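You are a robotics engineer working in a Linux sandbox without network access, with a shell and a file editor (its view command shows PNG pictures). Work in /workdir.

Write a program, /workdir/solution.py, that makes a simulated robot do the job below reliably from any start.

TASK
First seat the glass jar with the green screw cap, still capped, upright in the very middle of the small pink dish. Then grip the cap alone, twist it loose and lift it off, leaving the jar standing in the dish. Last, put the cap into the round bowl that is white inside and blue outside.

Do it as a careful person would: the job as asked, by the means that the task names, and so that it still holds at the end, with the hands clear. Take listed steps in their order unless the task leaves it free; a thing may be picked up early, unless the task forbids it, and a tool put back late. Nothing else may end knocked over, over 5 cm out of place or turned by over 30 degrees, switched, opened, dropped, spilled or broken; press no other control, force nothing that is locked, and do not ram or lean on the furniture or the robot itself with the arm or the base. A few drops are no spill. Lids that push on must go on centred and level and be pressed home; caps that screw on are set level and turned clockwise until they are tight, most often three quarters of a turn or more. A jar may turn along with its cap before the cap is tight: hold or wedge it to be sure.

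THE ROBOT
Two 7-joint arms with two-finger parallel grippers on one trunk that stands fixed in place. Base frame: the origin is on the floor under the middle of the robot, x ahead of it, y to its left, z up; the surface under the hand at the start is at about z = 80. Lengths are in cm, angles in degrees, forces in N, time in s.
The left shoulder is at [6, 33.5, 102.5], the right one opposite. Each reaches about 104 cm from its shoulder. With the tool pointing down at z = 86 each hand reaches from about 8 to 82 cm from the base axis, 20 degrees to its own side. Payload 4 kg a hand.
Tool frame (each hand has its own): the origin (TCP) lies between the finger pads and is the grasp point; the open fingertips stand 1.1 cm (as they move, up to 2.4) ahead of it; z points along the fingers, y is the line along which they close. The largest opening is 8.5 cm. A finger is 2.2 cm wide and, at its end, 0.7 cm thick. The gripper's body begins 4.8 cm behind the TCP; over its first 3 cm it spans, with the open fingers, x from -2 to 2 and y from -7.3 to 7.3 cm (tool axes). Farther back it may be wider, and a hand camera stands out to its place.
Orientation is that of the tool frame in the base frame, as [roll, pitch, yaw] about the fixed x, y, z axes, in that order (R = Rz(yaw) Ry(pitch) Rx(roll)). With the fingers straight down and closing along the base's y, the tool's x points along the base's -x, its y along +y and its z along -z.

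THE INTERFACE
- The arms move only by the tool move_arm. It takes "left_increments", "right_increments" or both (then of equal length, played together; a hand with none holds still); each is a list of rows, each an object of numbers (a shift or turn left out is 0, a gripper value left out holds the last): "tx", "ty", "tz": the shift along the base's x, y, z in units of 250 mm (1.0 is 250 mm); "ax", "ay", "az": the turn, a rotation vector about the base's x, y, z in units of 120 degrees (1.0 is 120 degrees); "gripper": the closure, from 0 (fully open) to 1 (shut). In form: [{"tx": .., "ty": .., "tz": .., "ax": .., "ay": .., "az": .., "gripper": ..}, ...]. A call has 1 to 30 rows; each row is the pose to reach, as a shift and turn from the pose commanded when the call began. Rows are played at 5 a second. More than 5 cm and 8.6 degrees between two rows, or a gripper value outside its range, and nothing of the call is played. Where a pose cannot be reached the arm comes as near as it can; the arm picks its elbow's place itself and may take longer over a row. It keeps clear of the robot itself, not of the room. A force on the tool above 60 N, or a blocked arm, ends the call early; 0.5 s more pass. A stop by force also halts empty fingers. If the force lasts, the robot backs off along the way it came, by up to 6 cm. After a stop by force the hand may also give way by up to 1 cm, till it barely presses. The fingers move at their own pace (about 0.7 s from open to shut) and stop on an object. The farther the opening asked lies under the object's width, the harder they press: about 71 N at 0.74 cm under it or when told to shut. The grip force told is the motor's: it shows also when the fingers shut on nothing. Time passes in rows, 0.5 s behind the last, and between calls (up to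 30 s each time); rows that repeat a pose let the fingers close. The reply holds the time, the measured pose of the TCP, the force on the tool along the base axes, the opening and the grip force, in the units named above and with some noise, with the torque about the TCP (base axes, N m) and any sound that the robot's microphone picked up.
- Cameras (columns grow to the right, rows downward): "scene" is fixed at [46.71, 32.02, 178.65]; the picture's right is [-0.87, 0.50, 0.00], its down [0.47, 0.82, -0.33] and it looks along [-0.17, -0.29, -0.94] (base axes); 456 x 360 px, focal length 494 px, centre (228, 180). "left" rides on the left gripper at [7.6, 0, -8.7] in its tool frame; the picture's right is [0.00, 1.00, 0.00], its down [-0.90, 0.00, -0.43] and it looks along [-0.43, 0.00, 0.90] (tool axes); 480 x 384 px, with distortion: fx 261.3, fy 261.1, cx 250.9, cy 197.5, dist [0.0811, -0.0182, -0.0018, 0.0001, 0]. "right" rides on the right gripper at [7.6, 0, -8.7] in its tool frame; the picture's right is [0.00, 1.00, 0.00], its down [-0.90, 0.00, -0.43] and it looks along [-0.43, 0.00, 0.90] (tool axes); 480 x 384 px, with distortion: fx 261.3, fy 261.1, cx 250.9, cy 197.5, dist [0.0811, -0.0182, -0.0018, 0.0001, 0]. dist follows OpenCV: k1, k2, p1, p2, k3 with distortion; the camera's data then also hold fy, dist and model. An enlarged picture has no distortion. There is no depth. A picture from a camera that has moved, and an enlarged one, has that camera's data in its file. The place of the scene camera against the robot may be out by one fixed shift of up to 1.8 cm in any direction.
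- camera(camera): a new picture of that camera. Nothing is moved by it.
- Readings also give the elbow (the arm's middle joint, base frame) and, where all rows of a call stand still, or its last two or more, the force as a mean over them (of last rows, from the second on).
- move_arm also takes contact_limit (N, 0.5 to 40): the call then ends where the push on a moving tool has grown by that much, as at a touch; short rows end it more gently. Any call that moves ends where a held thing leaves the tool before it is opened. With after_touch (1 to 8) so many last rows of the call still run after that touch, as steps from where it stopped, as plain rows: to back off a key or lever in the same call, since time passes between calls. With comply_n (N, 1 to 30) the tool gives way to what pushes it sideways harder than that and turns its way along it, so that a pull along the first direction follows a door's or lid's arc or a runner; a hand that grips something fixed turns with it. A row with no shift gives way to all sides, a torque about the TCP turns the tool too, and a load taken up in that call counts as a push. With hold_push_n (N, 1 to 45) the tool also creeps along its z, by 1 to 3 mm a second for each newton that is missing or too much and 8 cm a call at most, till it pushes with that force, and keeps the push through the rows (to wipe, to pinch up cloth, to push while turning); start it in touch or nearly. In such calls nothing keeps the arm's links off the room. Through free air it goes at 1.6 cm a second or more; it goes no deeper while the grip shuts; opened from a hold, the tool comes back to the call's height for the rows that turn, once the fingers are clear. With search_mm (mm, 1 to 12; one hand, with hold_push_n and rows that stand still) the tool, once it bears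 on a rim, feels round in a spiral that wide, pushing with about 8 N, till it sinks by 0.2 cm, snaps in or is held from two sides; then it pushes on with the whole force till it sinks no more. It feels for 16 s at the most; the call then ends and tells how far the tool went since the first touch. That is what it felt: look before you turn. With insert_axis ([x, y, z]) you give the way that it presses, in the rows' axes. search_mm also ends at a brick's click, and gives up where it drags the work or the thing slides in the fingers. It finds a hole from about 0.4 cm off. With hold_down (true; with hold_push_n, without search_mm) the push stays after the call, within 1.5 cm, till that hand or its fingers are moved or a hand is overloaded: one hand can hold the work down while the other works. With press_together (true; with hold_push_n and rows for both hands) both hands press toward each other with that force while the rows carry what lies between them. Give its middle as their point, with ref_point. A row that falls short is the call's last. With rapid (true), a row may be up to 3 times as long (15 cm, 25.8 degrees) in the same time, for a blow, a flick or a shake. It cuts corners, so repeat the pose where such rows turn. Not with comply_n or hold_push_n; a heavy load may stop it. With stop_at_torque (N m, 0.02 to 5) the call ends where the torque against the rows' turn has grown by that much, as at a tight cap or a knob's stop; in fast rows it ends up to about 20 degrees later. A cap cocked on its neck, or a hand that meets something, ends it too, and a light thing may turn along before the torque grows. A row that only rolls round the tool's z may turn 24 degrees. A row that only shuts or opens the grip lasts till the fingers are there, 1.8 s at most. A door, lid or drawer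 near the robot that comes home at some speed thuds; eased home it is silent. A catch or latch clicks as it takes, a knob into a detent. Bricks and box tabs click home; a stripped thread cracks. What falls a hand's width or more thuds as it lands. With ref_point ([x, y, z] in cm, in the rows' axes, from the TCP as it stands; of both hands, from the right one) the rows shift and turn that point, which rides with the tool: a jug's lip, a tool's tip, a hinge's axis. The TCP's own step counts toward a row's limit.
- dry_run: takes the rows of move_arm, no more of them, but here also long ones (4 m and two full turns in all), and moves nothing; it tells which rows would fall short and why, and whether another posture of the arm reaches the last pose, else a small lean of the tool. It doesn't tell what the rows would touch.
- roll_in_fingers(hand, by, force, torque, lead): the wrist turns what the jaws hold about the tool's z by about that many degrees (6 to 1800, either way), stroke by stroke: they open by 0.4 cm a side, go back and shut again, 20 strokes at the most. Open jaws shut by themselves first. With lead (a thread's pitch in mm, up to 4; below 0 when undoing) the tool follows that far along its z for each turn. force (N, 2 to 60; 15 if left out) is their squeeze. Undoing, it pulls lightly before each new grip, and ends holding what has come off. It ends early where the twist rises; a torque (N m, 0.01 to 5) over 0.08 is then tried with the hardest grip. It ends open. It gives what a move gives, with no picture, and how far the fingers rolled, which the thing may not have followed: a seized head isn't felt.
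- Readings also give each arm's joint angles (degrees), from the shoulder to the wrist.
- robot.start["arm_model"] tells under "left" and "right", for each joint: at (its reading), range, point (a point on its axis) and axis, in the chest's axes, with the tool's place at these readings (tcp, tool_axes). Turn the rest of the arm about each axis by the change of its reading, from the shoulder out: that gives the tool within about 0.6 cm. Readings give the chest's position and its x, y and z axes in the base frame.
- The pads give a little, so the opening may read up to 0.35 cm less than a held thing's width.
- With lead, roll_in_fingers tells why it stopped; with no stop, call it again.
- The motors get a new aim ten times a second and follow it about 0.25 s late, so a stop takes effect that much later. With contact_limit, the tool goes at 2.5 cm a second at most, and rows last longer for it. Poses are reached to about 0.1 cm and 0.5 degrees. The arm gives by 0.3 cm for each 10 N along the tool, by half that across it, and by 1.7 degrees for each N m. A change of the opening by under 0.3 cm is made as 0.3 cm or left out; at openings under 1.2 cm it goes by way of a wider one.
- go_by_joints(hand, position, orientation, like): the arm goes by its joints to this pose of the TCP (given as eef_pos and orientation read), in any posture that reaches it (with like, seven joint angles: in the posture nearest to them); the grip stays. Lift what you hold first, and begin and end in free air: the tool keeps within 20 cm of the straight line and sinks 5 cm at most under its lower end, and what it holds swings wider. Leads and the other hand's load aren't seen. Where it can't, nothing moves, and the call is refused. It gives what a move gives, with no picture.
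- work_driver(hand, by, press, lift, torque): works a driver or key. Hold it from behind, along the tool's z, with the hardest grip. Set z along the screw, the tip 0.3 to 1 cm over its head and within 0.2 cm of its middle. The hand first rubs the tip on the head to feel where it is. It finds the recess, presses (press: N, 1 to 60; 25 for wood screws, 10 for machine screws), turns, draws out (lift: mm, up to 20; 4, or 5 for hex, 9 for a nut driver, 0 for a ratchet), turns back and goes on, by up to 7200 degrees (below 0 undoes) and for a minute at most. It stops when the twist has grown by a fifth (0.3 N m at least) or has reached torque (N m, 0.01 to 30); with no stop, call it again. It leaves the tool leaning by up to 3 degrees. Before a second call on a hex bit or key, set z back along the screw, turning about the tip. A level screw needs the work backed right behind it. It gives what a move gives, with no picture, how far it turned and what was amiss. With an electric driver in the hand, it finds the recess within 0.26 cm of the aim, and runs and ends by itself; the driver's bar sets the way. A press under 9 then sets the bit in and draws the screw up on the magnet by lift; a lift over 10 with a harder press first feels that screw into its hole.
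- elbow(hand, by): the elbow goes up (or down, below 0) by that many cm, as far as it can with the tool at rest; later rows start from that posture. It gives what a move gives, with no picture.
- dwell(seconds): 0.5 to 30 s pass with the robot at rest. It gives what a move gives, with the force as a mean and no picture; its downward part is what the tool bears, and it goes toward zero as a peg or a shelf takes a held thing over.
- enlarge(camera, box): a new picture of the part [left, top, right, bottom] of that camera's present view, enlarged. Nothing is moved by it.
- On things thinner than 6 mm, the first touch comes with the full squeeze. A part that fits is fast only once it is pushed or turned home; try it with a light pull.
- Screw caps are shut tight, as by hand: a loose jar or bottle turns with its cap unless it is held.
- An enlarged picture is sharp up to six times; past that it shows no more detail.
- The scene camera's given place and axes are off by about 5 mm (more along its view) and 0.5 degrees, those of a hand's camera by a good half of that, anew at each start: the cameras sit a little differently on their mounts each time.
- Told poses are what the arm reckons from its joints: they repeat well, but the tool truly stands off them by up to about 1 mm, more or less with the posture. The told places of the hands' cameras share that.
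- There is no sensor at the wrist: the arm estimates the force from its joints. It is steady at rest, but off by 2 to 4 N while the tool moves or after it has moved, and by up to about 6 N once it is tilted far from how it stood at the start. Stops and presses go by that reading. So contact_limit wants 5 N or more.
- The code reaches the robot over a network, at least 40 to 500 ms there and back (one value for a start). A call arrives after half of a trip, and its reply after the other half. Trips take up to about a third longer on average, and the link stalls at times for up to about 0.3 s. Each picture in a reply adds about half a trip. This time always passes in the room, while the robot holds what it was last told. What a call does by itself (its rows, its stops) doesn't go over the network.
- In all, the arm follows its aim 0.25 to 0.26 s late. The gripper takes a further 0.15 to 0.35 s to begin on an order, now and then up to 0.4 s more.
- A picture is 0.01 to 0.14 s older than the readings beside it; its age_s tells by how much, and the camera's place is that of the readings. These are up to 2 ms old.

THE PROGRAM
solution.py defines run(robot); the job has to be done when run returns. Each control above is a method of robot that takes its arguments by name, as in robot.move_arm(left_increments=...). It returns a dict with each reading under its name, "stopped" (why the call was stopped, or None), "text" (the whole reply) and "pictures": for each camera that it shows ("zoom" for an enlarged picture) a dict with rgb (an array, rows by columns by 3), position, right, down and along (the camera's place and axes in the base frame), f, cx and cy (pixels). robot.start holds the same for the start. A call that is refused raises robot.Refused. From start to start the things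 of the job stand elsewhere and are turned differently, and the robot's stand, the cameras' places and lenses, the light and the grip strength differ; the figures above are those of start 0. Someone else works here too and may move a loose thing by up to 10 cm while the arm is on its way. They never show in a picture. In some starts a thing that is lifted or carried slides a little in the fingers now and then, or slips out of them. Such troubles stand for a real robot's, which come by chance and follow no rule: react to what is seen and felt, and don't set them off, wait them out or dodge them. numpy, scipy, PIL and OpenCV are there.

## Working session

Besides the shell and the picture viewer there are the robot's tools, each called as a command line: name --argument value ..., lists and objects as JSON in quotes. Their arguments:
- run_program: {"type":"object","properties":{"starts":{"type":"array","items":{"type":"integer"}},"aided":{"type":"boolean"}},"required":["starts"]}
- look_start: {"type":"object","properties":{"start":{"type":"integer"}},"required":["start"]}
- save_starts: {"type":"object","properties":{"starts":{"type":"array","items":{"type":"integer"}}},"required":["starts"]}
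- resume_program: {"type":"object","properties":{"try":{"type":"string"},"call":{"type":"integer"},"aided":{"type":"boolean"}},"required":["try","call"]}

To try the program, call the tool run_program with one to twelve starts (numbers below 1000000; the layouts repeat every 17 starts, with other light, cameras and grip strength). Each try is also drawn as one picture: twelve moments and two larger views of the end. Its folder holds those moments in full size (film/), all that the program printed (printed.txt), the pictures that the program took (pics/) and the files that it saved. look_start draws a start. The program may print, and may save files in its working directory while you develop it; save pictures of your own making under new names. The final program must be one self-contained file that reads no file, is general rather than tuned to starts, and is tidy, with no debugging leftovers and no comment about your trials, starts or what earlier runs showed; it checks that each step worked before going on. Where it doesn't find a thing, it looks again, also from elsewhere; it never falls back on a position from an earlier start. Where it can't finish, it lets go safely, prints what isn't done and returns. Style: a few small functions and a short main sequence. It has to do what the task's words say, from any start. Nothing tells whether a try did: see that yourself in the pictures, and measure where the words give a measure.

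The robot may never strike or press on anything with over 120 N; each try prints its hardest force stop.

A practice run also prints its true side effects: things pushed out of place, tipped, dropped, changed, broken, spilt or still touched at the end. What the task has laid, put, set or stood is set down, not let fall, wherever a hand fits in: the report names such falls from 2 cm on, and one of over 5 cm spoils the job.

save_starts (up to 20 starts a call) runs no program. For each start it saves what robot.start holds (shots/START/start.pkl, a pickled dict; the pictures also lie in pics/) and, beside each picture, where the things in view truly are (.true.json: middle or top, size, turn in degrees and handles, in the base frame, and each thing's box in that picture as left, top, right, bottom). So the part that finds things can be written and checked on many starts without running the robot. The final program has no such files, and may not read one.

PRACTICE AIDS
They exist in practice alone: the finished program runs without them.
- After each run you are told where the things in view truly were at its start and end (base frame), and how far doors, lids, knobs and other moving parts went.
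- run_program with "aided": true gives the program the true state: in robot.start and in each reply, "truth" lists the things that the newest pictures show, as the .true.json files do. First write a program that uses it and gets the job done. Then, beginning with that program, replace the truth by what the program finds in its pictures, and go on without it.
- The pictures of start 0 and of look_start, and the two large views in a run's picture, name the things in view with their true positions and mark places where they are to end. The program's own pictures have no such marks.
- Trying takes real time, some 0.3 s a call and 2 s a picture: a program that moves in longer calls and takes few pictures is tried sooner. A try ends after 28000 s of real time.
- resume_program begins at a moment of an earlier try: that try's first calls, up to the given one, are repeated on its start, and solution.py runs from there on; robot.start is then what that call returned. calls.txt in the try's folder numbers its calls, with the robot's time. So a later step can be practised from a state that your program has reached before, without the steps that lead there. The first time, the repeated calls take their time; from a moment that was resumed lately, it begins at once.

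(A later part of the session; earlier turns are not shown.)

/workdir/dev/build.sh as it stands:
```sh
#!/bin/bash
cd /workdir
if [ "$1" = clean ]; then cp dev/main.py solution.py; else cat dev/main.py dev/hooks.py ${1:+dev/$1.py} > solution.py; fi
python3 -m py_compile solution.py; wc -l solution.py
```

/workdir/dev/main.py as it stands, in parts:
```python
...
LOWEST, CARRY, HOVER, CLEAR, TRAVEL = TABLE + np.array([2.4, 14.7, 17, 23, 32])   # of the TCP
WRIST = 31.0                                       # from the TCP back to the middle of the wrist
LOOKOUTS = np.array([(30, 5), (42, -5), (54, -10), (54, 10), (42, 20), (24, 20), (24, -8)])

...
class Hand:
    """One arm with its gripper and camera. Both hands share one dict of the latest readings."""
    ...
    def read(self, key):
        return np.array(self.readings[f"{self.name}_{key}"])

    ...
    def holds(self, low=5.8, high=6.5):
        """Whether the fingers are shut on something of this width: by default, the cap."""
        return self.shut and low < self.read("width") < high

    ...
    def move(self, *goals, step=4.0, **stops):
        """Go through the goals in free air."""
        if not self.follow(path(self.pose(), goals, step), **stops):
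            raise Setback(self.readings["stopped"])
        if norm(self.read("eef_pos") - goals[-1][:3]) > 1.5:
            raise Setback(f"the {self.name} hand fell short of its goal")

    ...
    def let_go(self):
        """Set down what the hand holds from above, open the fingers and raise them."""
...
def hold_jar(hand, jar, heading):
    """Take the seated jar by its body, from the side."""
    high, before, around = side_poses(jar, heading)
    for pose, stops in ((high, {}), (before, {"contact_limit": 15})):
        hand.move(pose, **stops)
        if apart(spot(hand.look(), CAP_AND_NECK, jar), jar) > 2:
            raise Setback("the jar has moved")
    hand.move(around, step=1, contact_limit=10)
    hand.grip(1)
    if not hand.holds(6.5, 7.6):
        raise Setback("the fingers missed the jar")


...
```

```bash
cd /workdir && for r in 035_start2 024_start10; do echo == $r; sed 's/ q \[.*e \[[^]]*\]//' runs/$r/log.txt | cut -c1-200 | awk '/^STAND_UP/{p=1} p{print; n++} n>34{exit}' ; sed -n 1,3p runs/$r/calls.txt; tail -12 runs/$r/solution.py; done
```

```text
== 035_start2
STAND_UP left [39.05  5.17 91.1   0.  ]
  #18 move l 4 t 95.9 [29.99, 5.11, 112.14] [-179.8, 0.1, -179.6] F [0.5, -0.1, -0.7] Tz 0.18 w 8.51  
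  #19 cam left TRUE jar [47.0, 24.1, 84.9] y-5.0 t79 | lid [48.3, 28.8, 85.8] y-5.0 t79 | dish [44.7, 23.4, 80.9] y-16.0 t0
     find fallen jar 83.8 -> [ 50.25  31.5   83.8  102.  ]
  #20 move l 14 t 100.0 [30.04, 4.93, 111.94] [179.9, 0.1, -78.4] F [1.1, -0.2, -0.8] Tz 0.1 w 8.51  
  #21 move l 9 t 114.5 [50.22, 31.5, 102.99] [179.9, 0.1, -78.1] F [0.7, -0.1, -0.6] Tz 0.08 w 8.51  
  #22 cam left TRUE jar [47.0, 24.1, 84.9] y-5.0 t79 | lid [48.3, 28.8, 85.8] y-5.0 t79
     find fallen jar 83.8 -> [47.75 28.75 83.8  72.  ]
  #23 move l 5 t 117.0 [47.82, 28.8, 103.02] [-179.6, -0.4, -107.8] F [2.7, 0.7, -0.5] Tz 0.08 w 8.51  
  #24 cam left TRUE jar [47.0, 24.1, 84.9] y-5.0 t79 | lid [48.3, 28.8, 85.8] y-5.0 t79 | dish [44.7, 23.4, 80.9] y-16.0 t0
     find fallen jar 83.8 -> [48.5  29.25 83.8  72.  ]
  #25 move l 1 t 118.3 [48.44, 29.25, 102.99] [179.8, -0.2, -107.9] F [0.4, -1.6, 0.0] Tz 0.14 w 8.51  
  #26 move l 5 t 126.4 [48.51, 29.18, 84.34] [179.9, 0.3, -108.0] F [0.2, 0.9, 0.2] Tz 0.08 w 8.51  
  #27 move l 1 t 128.4 [48.47, 29.2, 84.39] [179.8, 0.3, -108.0] F [0.0, 0.9, 0.4] Tz 0.09 w 6.08  
  #28 move l 11 t 131.2 [48.55, 29.21, 94.72] [-179.8, 0.5, -108.0] F [1.7, 1.2, -4.8] Tz 0.07 w 6.08  
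  #29 move l 20 t 135.9 [38.31, 1.65, 94.65] [179.7, 0.3, -20.8] F [1.0, -0.7, -3.2] Tz 0.15 w 6.08  
  #30 move l 20 t 140.7 [38.5, 1.59, 94.49] [-179.8, 20.8, 81.3] F [0.2, -0.9, -2.7] Tz -0.05 w 6.08  
  #31 move l 14 t 144.1 [38.52, 1.67, 94.68] [-179.6, 69.9, 82.0] F [0.3, -1.8, -3.0] Tz -0.14 w 6.08  
  #32 move l 20 t 147.6 [38.6, 1.73, 90.68] [-179.7, 69.8, 81.8] F [-0.1, -1.8, -1.8] Tz 0.07 w 6.08 stopped in row 14 (left hand): the force on the tool changed by as much as was asked; the commanded
  #33 move l 1 t 148.9 [38.6, 1.76, 90.73] [-179.9, 69.8, 81.7] F [-0.8, 0.4, 2.4] Tz 0.11 w 7.2  
  #34 move l 7 t 150.9 [38.46, 1.73, 102.96] [-179.8, 69.8, 81.7] F [0.5, -2.9, 0.5] Tz -0.03 w 7.2  
  #35 move l 1 t 152.2 [38.47, 1.72, 102.95] [-179.9, 69.9, 81.7] F [0.6, -3.0, 0.7] Tz -0.03 w 8.51  
  #36 move l 20 t 156.8 [38.58, 1.7, 111.96] [179.9, 0.1, 81.5] F [1.6, -0.1, -1.4] Tz 0.14 w 8.51  
SEARCH left cap 91.1
  #37 cam left TRUE jar [38.8, 4.9, 85.4] y-144.0 t0 | lid [38.8, 4.9, 90.4] y-144.0 t0 | dish [44.7, 23.4, 80.9] y-16.0 t0 | bowl [60.6, -12.2, 83.4] y107.0 t0
     find cap 91.1 -> [38.71  4.95 91.1  -0.  ]
SEARCH left dish 81.8
  #38 cam left TRUE jar [38.8, 4.9, 85.4] y-144.0 t0 | lid [38.8, 4.9, 90.4] y-144.0 t0 | dish [44.7, 23.4, 80.9] y-16.0 t0 | bowl [60.6, -12.2, 83.4] y107.0 t0
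     find dish 81.8 -> None
  #39 cam scene TRUE jar [38.8, 4.9, 85.4] y-144.0 t0 | lid [38.8, 4.9, 90.4] y-144.0 t0 | dish [44.7, 23.4, 80.9] y-16.0 t0 | bowl [60.6, -12.2, 83.4] y107.0 t0
     find dish 81.8 -> [ 45.31  22.82  81.8  164.26]
SEARCH left bowl 86.8
  #40 cam left TRUE jar [38.8, 4.9, 85.4] y-144.0 t0 | lid [38.8, 4.9, 90.4] y-144.0 t0 | dish [44.7, 23.4, 80.9] y-16.0 t0 | bowl [60.6, -12.2, 83.4] y107.0 t0
     find bowl 86.8 -> [ 60.73 -12.27  86.8   -0.  ]
  #41 move l 20 t 163.8 [41.84, 12.05, 107.66] [-179.9, 0.2, -44.1] F [0.6, -0.5, -0.6] Tz 0.06 w 8.51  
1 4.6 s move_arm
2 6.2 s move_arm
3 9.5 s go_by_joints
def run(robot):
    try: _run(_Robot(robot))
    except Exception:
        _log(_tb.format_exc()); print(_tb.format_exc()[-600:])

def run(robot):
    robot = _Robot(robot); readings = dict(robot.start); left = Hand(robot, 'left', readings)
    left.mount_error = np.array([-0.25, 0.06, -0.17, 0.002094396, -0.004014259000000001, -0.002094396])
    places = dict(free=np.array([39.05, 5.17, 91.1, 0.0]), dish=np.array([44.05, 21.87, 81.8, 162.97]), bowl=np.array([61.3, -12.38, 86.8, -0.0]))
    try: persist(seat_jar, left, places, tries=2)
    except Exception: print(_tb.format_exc()[-500:])
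    print(_truth())
== 024_start10
STAND_UP left [48.79 -0.11 91.1  -0.  ]
  #17 move l 4 t 102.5 [30.0, 5.05, 112.04] [-179.9, 0.0, -179.9] F [-0.7, -0.4, -0.4] Tz 0.01 w 8.47  
  #18 cam left TRUE jar [45.1, 2.1, 83.6] y87.0 t90 | lid [50.1, 1.9, 83.6] y87.0 t90 | dish [32.7, 21.0, 80.9] y-94.0 t0
     find fallen jar 83.8 -> None
  #19 cam scene TRUE jar [45.1, 2.1, 83.6] y87.0 t90 | lid [50.1, 1.9, 83.6] y87.0 t90 | dish [32.7, 21.0, 80.9] y-94.0 t0
     find fallen jar 83.8 -> [ 49.     1.75  83.8  174.  ]
  #20 move l 1 t 104.5 [30.03, 4.9, 112.04] [-180.0, 0.0, 173.9] F [-0.5, -0.3, 1.9] Tz 0.01 w 8.47  
  #21 move l 6 t 113.6 [48.94, 1.79, 102.89] [-180.0, -0.1, 174.0] F [-0.8, -0.2, 1.9] Tz 0.08 w 8.47  
  #22 cam left TRUE jar [45.1, 2.1, 83.6] y87.0 t90 | lid [50.1, 1.9, 83.6] y87.0 t90 | bowl [57.4, -15.3, 83.4] y9.0 t0 | dish [32.7, 21.0, 80.9] y-94.0 t0
     find fallen jar 83.8 -> [50.25  1.75 83.8   0.  ]
  #23 move l 2 t 114.9 [50.3, 1.74, 103.06] [180.0, 0.0, 180.0] F [-1.1, -0.5, 1.3] Tz 0.02 w 8.47  
  #24 cam left TRUE jar [45.1, 2.1, 83.6] y87.0 t90 | lid [50.1, 1.9, 83.6] y87.0 t90 | bowl [57.4, -15.3, 83.4] y9.0 t0 | dish [32.7, 21.0, 80.9] y-94.0 t0
     find fallen jar 83.8 -> [50.25  1.75 83.8   0.  ]
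  #25 move l 1 t 115.9 [50.27, 1.75, 102.97] [180.0, 0.0, 180.0] F [-1.5, -0.6, 1.5] Tz 0.04 w 8.47  
  #26 move l 5 t 124.0 [50.21, 1.77, 84.42] [180.0, 0.0, 180.0] F [-0.2, 0.0, 1.3] Tz 0.18 w 8.47  
  #27 move l 1 t 126.1 [50.23, 1.78, 84.49] [180.0, 0.0, 179.9] F [0.1, 0.0, 1.3] Tz 0.09 w 6.12  
  #28 move l 11 t 128.9 [50.25, 1.8, 94.68] [180.0, 0.0, 180.0] F [-0.3, -0.1, -3.1] Tz 0.08 w 6.12  
  #29 move l 20 t 133.4 [48.4, -3.6, 94.65] [-179.9, 0.2, -47.8] F [0.1, 0.2, -2.1] Tz 0.03 w 6.17  
  #30 move l 20 t 138.0 [48.4, -3.65, 94.53] [179.9, 6.8, 83.5] F [0.4, 0.2, -1.3] Tz 0.01 w 6.17  
  #31 move l 18 t 142.2 [48.39, -3.54, 94.69] [-179.7, 70.0, 84.3] F [0.3, 1.2, -2.7] Tz 0.04 w 6.17  
  #32 move l 20 t 145.4 [48.46, -3.63, 91.06] [-179.7, 69.8, 84.2] F [0.0, 1.1, -1.0] Tz 0.11 w 6.17 stopped in row 13 (left hand): the force on the tool changed by as much as was asked; the commanded
  #33 move l 1 t 146.7 [48.43, -3.54, 91.13] [180.0, 69.8, 84.0] F [1.7, 2.7, 2.8] Tz 0.06 w 7.28  
  #34 move l 6 t 148.5 [48.36, -3.55, 102.97] [-179.8, 69.8, 84.1] F [-0.2, 1.6, -0.8] Tz 0.07 w 7.28  
  #35 move l 1 t 149.8 [48.37, -3.55, 102.95] [-179.8, 69.8, 84.1] F [-0.1, 1.6, -1.0] Tz 0.07 w 8.52  
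  #36 move l 20 t 154.4 [48.44, -3.61, 111.99] [-179.9, 0.2, 84.2] F [-0.2, -0.5, 1.7] Tz -0.03 w 8.52  
SEARCH left cap 91.1
  #37 cam left TRUE jar [49.3, -1.1, 85.4] y-42.0 t0 | lid [49.3, -1.1, 90.4] y-42.0 t0 | bowl [57.4, -15.3, 83.4] y9.0 t0 | dish [32.7, 21.0, 80.9] y-94.0 t0
     find cap 91.1 -> [49.34 -1.16 91.1   0.  ]
SEARCH left dish 81.8
  #38 cam left TRUE jar [49.3, -1.1, 85.4] y-42.0 t0 | lid [49.3, -1.1, 90.4] y-42.0 t0 | bowl [57.4, -15.3, 83.4] y9.0 t0 | dish [32.7, 21.0, 80.9] y-94.0 t0
     find dish 81.8 -> None
  #39 cam scene TRUE jar [49.3, -1.1, 85.4] y-42.0 t0 | lid [49.3, -1.1, 90.4] y-42.0 t0 | bowl [57.4, -15.3, 83.4] y9.0 t0 | dish [32.7, 21.0, 80.9] y-94.0 t0
     find dish 81.8 -> None
  #40 move l 20 t 160.8 [39.47, 0.71, 111.93] [-180.0, 0.1, -45.1] F [1.5, -1.0, 1.5] Tz -0.06 w 8.52  
  #41 move l 20 t 165.3 [30.39, 4.77, 112.02] [-180.0, 0.2, -173.3] F [2.5, 0.1, 1.3] Tz -0.01 w 8.52  
1 4.6 s move_arm
2 5.9 s move_arm
3 10.4 s go_by_joints
def run(robot):
    try: _run(_Robot(robot))
    except Exception:
        _log(_tb.format_exc()); print(_tb.format_exc()[-600:])

def run(robot):
    robot = _Robot(robot); readings = dict(robot.start); left = Hand(robot, 'left', readings)
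    left.mount_error = np.array([0.02, 0.19, -0.51, -0.001570797, -0.0, -0.0022689290000000003])
    places = dict(free=np.array([48.79, -0.11, 91.1, -0.0]), dish=np.array([32.93, 21.06, 81.8, 86.02]), bowl=np.array([56.69, -15.26, 86.8, -0.0]))
    try: persist(seat_jar, left, places, tries=2)
    except Exception: print(_tb.format_exc()[-500:])
    print(_truth())
```

```bash
cd /workdir && grep -n " 142.2 s" runs/024_start10/calls.txt; grep -n " 144.1 s" runs/035_start2/calls.txt
cat > dev/stage12.py <<'EOF'
def _run(robot):
    left = Hand(robot, "left", dict(robot.start)); left.shut = True
    pose = left.pose()
    robot.camera(camera="left"); left.let_go(); robot.camera(camera="left")
    left.move(np.r_[pose[:2], TRAVEL, pose[3], 90]); robot.camera(camera="left")
EOF
dev/build.sh stage12
```

```text
77:77 142.2 s move_arm
74:74 144.1 s move_arm
885 solution.py
```

resume_program --try "024_start10" --call 77 --aided true

```text
start 10: the program ran to its end; ended at 158 s after 11 calls; force stops 0; side effects: none; picture: runs/062_start10/film.png
truly, at the start (base frame, cm): mint jar middle [49.2, 0.2, 85.4], turned 129.0 degrees; jewellery dish top [32.8, 21.0, 80.3], turned -94.0 degrees; lid middle [49.2, 0.2, 90.4], turned 129.0 degrees; cereal bowl top [57.4, -15.3, 80.8], turned 9.0 degrees; jewellery dish middle [32.8, 21.0, 80.9], turned -94.0 degrees; calculator divide key middle [43.7, 32.9, 82.4], slid to -0.0 (shut 0.0, open 0.2); calculator times key middle [40.5, 32.9, 82.4], slid to -0.0 (shut 0.0, open 0.2); calculator minus key middle [37.3, 32.9, 82.4], slid to -0.0 (shut 0.0, open 0.2); calculator plus key middle [34.1, 32.9, 82.4], slid to -0.0 (shut 0.0, open 0.2); arcade game left button middle [38.5, -32.0, 88.2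], slid to -0.0 (shut 0.0, open 0.3); calculator nine key middle [43.7, 36.3, 82.4], slid to -0.0 (shut 0.0, open 0.2); calculator six key middle [40.5, 36.3, 82.4], slid to -0.0 (shut 0.0, open 0.2); arcade game middle [47.5, -42.0, 101.3], turned -90.0 degrees; calculator three key middle [37.3, 36.3, 82.4], slid to -0.0 (shut 0.0, open 0.2); calculator equals key middle [34.1, 36.3, 82.4], slid to -0.0 (shut 0.0, open 0.2); calculator middle [42.0, 38.0, 81.1], turned -90.0 degrees
truly, at the end (base frame, cm): mint jar middle [49.5, -1.2, 85.4], turned -41.0 degrees; lid middle [49.5, -1.2, 90.4], turned -41.0 degrees; cereal bowl top [57.4, -15.3, 80.8], turned 9.0 degrees; arcade game right button middle [38.5, -36.5, 88.2], slid to -0.0 (shut 0.0, open 0.3); arcade game left button middle [38.5, -32.0, 88.2], slid to -0.0 (shut 0.0, open 0.3); arcade game start button middle [38.5, -44.0, 88.2], slid to -0.0 (shut 0.0, open 0.3); arcade game middle [47.5, -42.0, 101.3], turned -90.0 degrees; cereal bowl middle [57.4, -15.3, 83.4], turned 9.0 degrees; arcade game fire button middle [38.5, -51.5, 88.2], slid to -0.0 (shut 0.0, open 0.3); arcade game switch middle [32.0, -52.0, 83.7], turned to -0.0 degrees (shut 0.0, open 50.0); jewellery dish middle [32.7, 21.0, 80.9], turned -94.0 degrees
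truly, parts that move: calculator divide key slides from 0 (shut) to 2 (open) mm: -0 at the start, -0 to -0 on the way, -0 at the end; calculator times key slides from 0 (shut) to 2 (open) mm: -0 at the start, -0 to -0 on the way, -0 at the end; calculator minus key slides from 0 (shut) to 2 (open) mm: -0 at the start, -0 to -0 on the way, -0 at the end; calculator plus key slides from 0 (shut) to 2 (open) mm: -0 at the start, -0 to -0 on the way, -0 at the end; arcade game left button slides from 0 (shut) to 3 (open) mm: -0 at the start, -0 to -0 on the way, -0 at the end; calculator nine key slides from 0 (shut) to 2 (open) mm: -0 at the start, -0 to -0 on the way, -0 at the end; calculator six key slides from 0 (shut) to 2 (open) mm: -0 at the start, -0 to -0 on the way, -0 at the end; calculator three key slides from 0 (shut) to 2 (open) mm: -0 at the start, -0 to -0 on the way, -0 at the end
```

resume_program --try "035_start2" --call 74 --aided true

```text
start 2: the program ran to its end; ended at 162 s after 11 calls; force stops 0; side effects: none; picture: runs/063_start2/film.png
truly, at the start (base frame, cm): mint jar middle [39.6, 5.2, 85.4], turned 11.0 degrees; jewellery dish top [44.1, 21.9, 80.3], turned -17.0 degrees; lid middle [39.6, 5.2, 90.4], turned 11.0 degrees; cereal bowl top [60.6, -12.2, 80.8], turned 107.0 degrees; jewellery dish middle [44.1, 21.9, 80.9], turned -17.0 degrees; calculator minus key middle [42.3, 32.9, 82.4], slid to -0.0 (shut 0.0, open 0.2); calculator plus key middle [39.1, 32.9, 82.4], slid to -0.0 (shut 0.0, open 0.2); arcade game left button middle [43.5, -32.0, 88.2], slid to -0.0 (shut 0.0, open 0.3); calculator times key middle [45.5, 32.9, 82.4], slid to -0.0 (shut 0.0, open 0.2); calculator divide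 key middle [48.7, 32.9, 82.4], slid to -0.0 (shut 0.0, open 0.2); calculator three key middle [42.3, 36.3, 82.4], slid to -0.0 (shut 0.0, open 0.2); calculator equals key middle [39.1, 36.3, 82.4], slid to -0.0 (shut 0.0, open 0.2); cereal bowl middle [60.6, -12.2, 83.4], turned 107.0 degrees; calculator six key middle [45.5, 36.3, 82.4], slid to -0.0 (shut 0.0, open 0.2); calculator nine key middle [48.7, 36.3, 82.4], slid to -0.0 (shut 0.0, open 0.2); calculator two key middle [42.3, 39.7, 82.4], slid to -0.0 (shut 0.0, open 0.2)
truly, at the end (base frame, cm): mint jar middle [38.7, 4.8, 85.4], turned -144.0 degrees; jewellery dish top [44.7, 23.4, 80.3], turned -16.0 degrees; lid middle [38.7, 4.8, 90.4], turned -144.0 degrees; cereal bowl top [60.6, -12.2, 80.8], turned 107.0 degrees; arcade game right button middle [43.5, -36.5, 88.2], slid to -0.0 (shut 0.0, open 0.3); arcade game left button middle [43.5, -32.0, 88.2], slid to -0.0 (shut 0.0, open 0.3); arcade game start button middle [43.5, -44.0, 88.2], slid to -0.0 (shut 0.0, open 0.3); arcade game fire button middle [43.5, -51.5, 88.2], slid to -0.0 (shut 0.0, open 0.3); arcade game middle [52.5, -42.0, 101.3], turned -90.0 degrees; arcade game switch middle [37.0, -52.0, 83.7], turned to -0.0 degrees (shut 0.0, open 50.0); jewellery dish middle [44.7, 23.4, 80.9], turned -16.0 degrees; cereal bowl middle [60.6, -12.2, 83.4], turned 107.0 degrees; calculator plus key middle [39.1, 32.9, 82.4], slid to -0.0 (shut 0.0, open 0.2); calculator minus key middle [42.3, 32.9, 82.4], slid to -0.0 (shut 0.0, open 0.2); calculator times key middle [45.5, 32.9, 82.4], slid to -0.0 (shut 0.0, open 0.2); calculator divide key middle [48.7, 32.9, 82.4], slid to -0.0 (shut 0.0, open 0.2)
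truly, parts that move: calculator minus key slides from 0 (shut) to 2 (open) mm: -0 at the start, -0 to -0 on the way, -0 at the end; calculator plus key slides from 0 (shut) to 2 (open) mm: -0 at the start, -0 to -0 on the way, -0 at the end; arcade game left button slides from 0 (shut) to 3 (open) mm: -0 at the start, -0 to -0 on the way, -0 at the end; calculator times key slides from 0 (shut) to 2 (open) mm: -0 at the start, -0 to -0 on the way, -0 at the end; calculator divide key slides from 0 (shut) to 2 (open) mm: -0 at the start, -0 to -0 on the way, -0 at the end; calculator three key slides from 0 (shut) to 2 (open) mm: -0 at the start, -0 to -0 on the way, -0 at the end; calculator equals key slides from 0 (shut) to 2 (open) mm: -0 at the start, -0 to -0 on the way, -0 at the end; calculator six key slides from 0 (shut) to 2 (open) mm: -0 at the start, -0 to -0 on the way, -0 at the end
```

```bash
cd /workdir && for d in $(ls -d runs/* | tail -2); do echo $d; sed 's/ q \[.*e \[[^]]*\]//' $d/log.txt | cut -c1-200; done
```

```text
runs/062_start10
  #1 cam left TRUE jar [48.9, -2.8, 89.6] y-38.0 t19 | lid [48.4, -4.3, 94.3] y-38.0 t19 | bowl [57.4, -15.3, 83.4] y9.0 t0 | dish [32.7, 21.0, 80.9] y-94.0 t0
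  #2 move l 20 t 145.4 [48.45, -3.65, 91.05] [-179.7, 69.8, 84.2] F [0.2, 0.9, -0.7] Tz 0.12 w 6.17 stopped in row 13 (left hand): the force on the tool changed by as much as was asked; the commanded 
  #3 move l 1 t 147.0 [48.43, -3.6, 91.07] [179.7, 70.0, 83.6] F [2.3, 1.5, 3.4] Tz 0.03 w 6.19  
  #4 move l 1 t 148.2 [48.46, -3.59, 91.06] [179.8, 70.0, 83.7] F [1.5, 1.4, 2.1] Tz 0.03 w 6.48  
  #5 move l 1 t 149.5 [48.48, -3.58, 91.06] [179.8, 70.0, 83.6] F [1.7, 1.5, 2.4] Tz 0.01 w 6.91  
  #6 move l 1 t 150.7 [48.5, -3.56, 91.08] [179.6, 70.0, 83.5] F [1.8, 1.6, 2.0] Tz 0.02 w 7.2  
  #7 move l 6 t 152.5 [48.43, -3.58, 102.99] [-179.9, 69.9, 83.9] F [0.1, 1.3, 0.2] Tz 0.03 w 7.2  
  #8 move l 1 t 153.7 [48.42, -3.56, 102.96] [-179.9, 69.9, 83.9] F [0.6, 1.2, 0.3] Tz -0.03 w 8.52  
  #9 cam left TRUE jar [49.5, -1.2, 85.4] y-41.0 t0 | lid [49.5, -1.2, 90.4] y-41.0 t0 | bowl [57.4, -15.3, 83.4] y9.0 t0 | dish [32.7, 21.0, 80.9] y-94.0 t0
  #10 move l 20 t 158.3 [48.4, -3.57, 111.99] [179.9, 0.2, 84.4] F [0.4, -0.6, 1.1] Tz -0.03 w 8.52  
  #11 cam left TRUE jar [49.5, -1.2, 85.4] y-41.0 t0 | lid [49.5, -1.2, 90.4] y-41.0 t0 | bowl [57.4, -15.3, 83.4] y9.0 t0 | dish [32.7, 21.0, 80.9] y-94.0 t0
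runs/063_start2
  #1 cam left TRUE jar [38.7, 4.0, 89.8] y-144.0 t9 | lid [38.8, 3.2, 94.7] y-144.0 t9 | dish [44.7, 23.4, 80.9] y-16.0 t0 | bowl [60.6, -12.2, 83.4] y107.0 t0
  #2 move l 20 t 147.8 [38.55, 1.7, 90.68] [-179.8, 69.9, 81.7] F [0.7, -2.1, -1.5] Tz -0.09 w 6.08 stopped in row 14 (left hand): the force on the tool changed by as much as was asked; the commanded 
  #3 move l 1 t 149.3 [38.57, 1.74, 90.68] [-179.9, 69.9, 81.7] F [0.0, -1.0, 3.8] Tz -0.1 w 6.13  
  #4 move l 1 t 150.7 [38.52, 1.69, 90.7] [-179.9, 69.8, 81.7] F [0.2, -1.5, 2.8] Tz -0.08 w 6.44  
  #5 move l 1 t 152.0 [38.52, 1.71, 90.7] [-179.8, 69.8, 81.7] F [0.2, -2.3, 1.5] Tz -0.07 w 6.83  
  #6 move l 1 t 153.1 [38.52, 1.73, 90.69] [-179.8, 69.8, 81.7] F [0.3, -2.3, 1.5] Tz -0.07 w 7.25  
  #7 move l 7 t 155.2 [38.47, 1.68, 102.98] [-179.9, 69.7, 81.6] F [-0.8, -1.7, 0.5] Tz 0.01 w 7.25  
  #8 move l 1 t 156.4 [38.48, 1.73, 103.0] [-179.9, 69.7, 81.6] F [0.1, -2.2, 0.4] Tz -0.08 w 8.51  
  #9 cam left TRUE jar [38.7, 4.8, 85.4] y-144.0 t0 | lid [38.7, 4.8, 90.4] y-144.0 t0 | dish [44.7, 23.4, 80.9] y-16.0 t0 | bowl [60.6, -12.2, 83.4] y107.0 t0
  #10 move l 20 t 161.3 [38.63, 1.66, 112.01] [-179.8, 0.3, 81.8] F [0.8, 0.6, -0.1] Tz -0.07 w 8.51  
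  #11 cam left TRUE jar [38.7, 4.8, 85.4] y-144.0 t0 | lid [38.7, 4.8, 90.4] y-144.0 t0 | dish [44.7, 23.4, 80.9] y-16.0 t0 | bowl [60.6, -12.2, 83.4] y107.0 t0
```

```bash
cd /workdir && python3 - <<'EOF'
p='/workdir/dev/main.py'; s=open(p).read()
assert s.count("holds(6.5, 7.6)")==2
s=s.replace("holds(6.5, 7.6)","holds(*BODY_WIDTHS)")
a="WRIST = 31.0                                       # from the TCP back to the middle of the wrist\n"
assert a in s
s=s.replace(a,a+"BODY_WIDTHS = 6.5, 7.6                             # what the opening may read on the jar's body\n")
open(p,'w').write(s)
EOF
dev/build.sh clean && cp solution.py dev/solution_064.py && diff dev/solution_051.py solution.py; awk 'length>112' solution.py
```

```text
829 solution.py
30a31
> BODY_WIDTHS = 6.5, 7.6                             # what the opening may read on the jar's body
318a320,321
>         """Shut or open the fingers; from a hold they ease open, so that the thing settles between them."""
>         easing = np.arange(1 - self.read("width") / 8.5, closure, -0.04)[:3] if self.holds(5, 8) else []
320c323,324
<         self.call(self.robot.move_arm, **{f"{self.name}_increments": [{"gripper": closure}]})
---
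>         for step in (*easing, closure):
>             self.call(self.robot.move_arm, **{f"{self.name}_increments": [{"gripper": float(step)}]})
620c624
<     if not hand.holds(6.5, 7.6):
---
>     if not hand.holds(*BODY_WIDTHS):
627,628c631,632
<     if hand.shut and hand.pose()[2] > around[2] + 0.3:   # the jar has been pulled up
<         hand.follow(path(hand.pose(), [around], 0.35), contact_limit=7)
---
>     if hand.holds(*BODY_WIDTHS):   # the jar may have risen in the fingers, so it is set down by touch
>         hand.lower_to(around[2] - 1.6)
670a675
>         z = hand.pose()[2]
674c679
<         if hand.read("force")[2] < -6:
---
>         if hand.read("force")[2] < -6 or hand.pose()[2] < z + 0.3:
```

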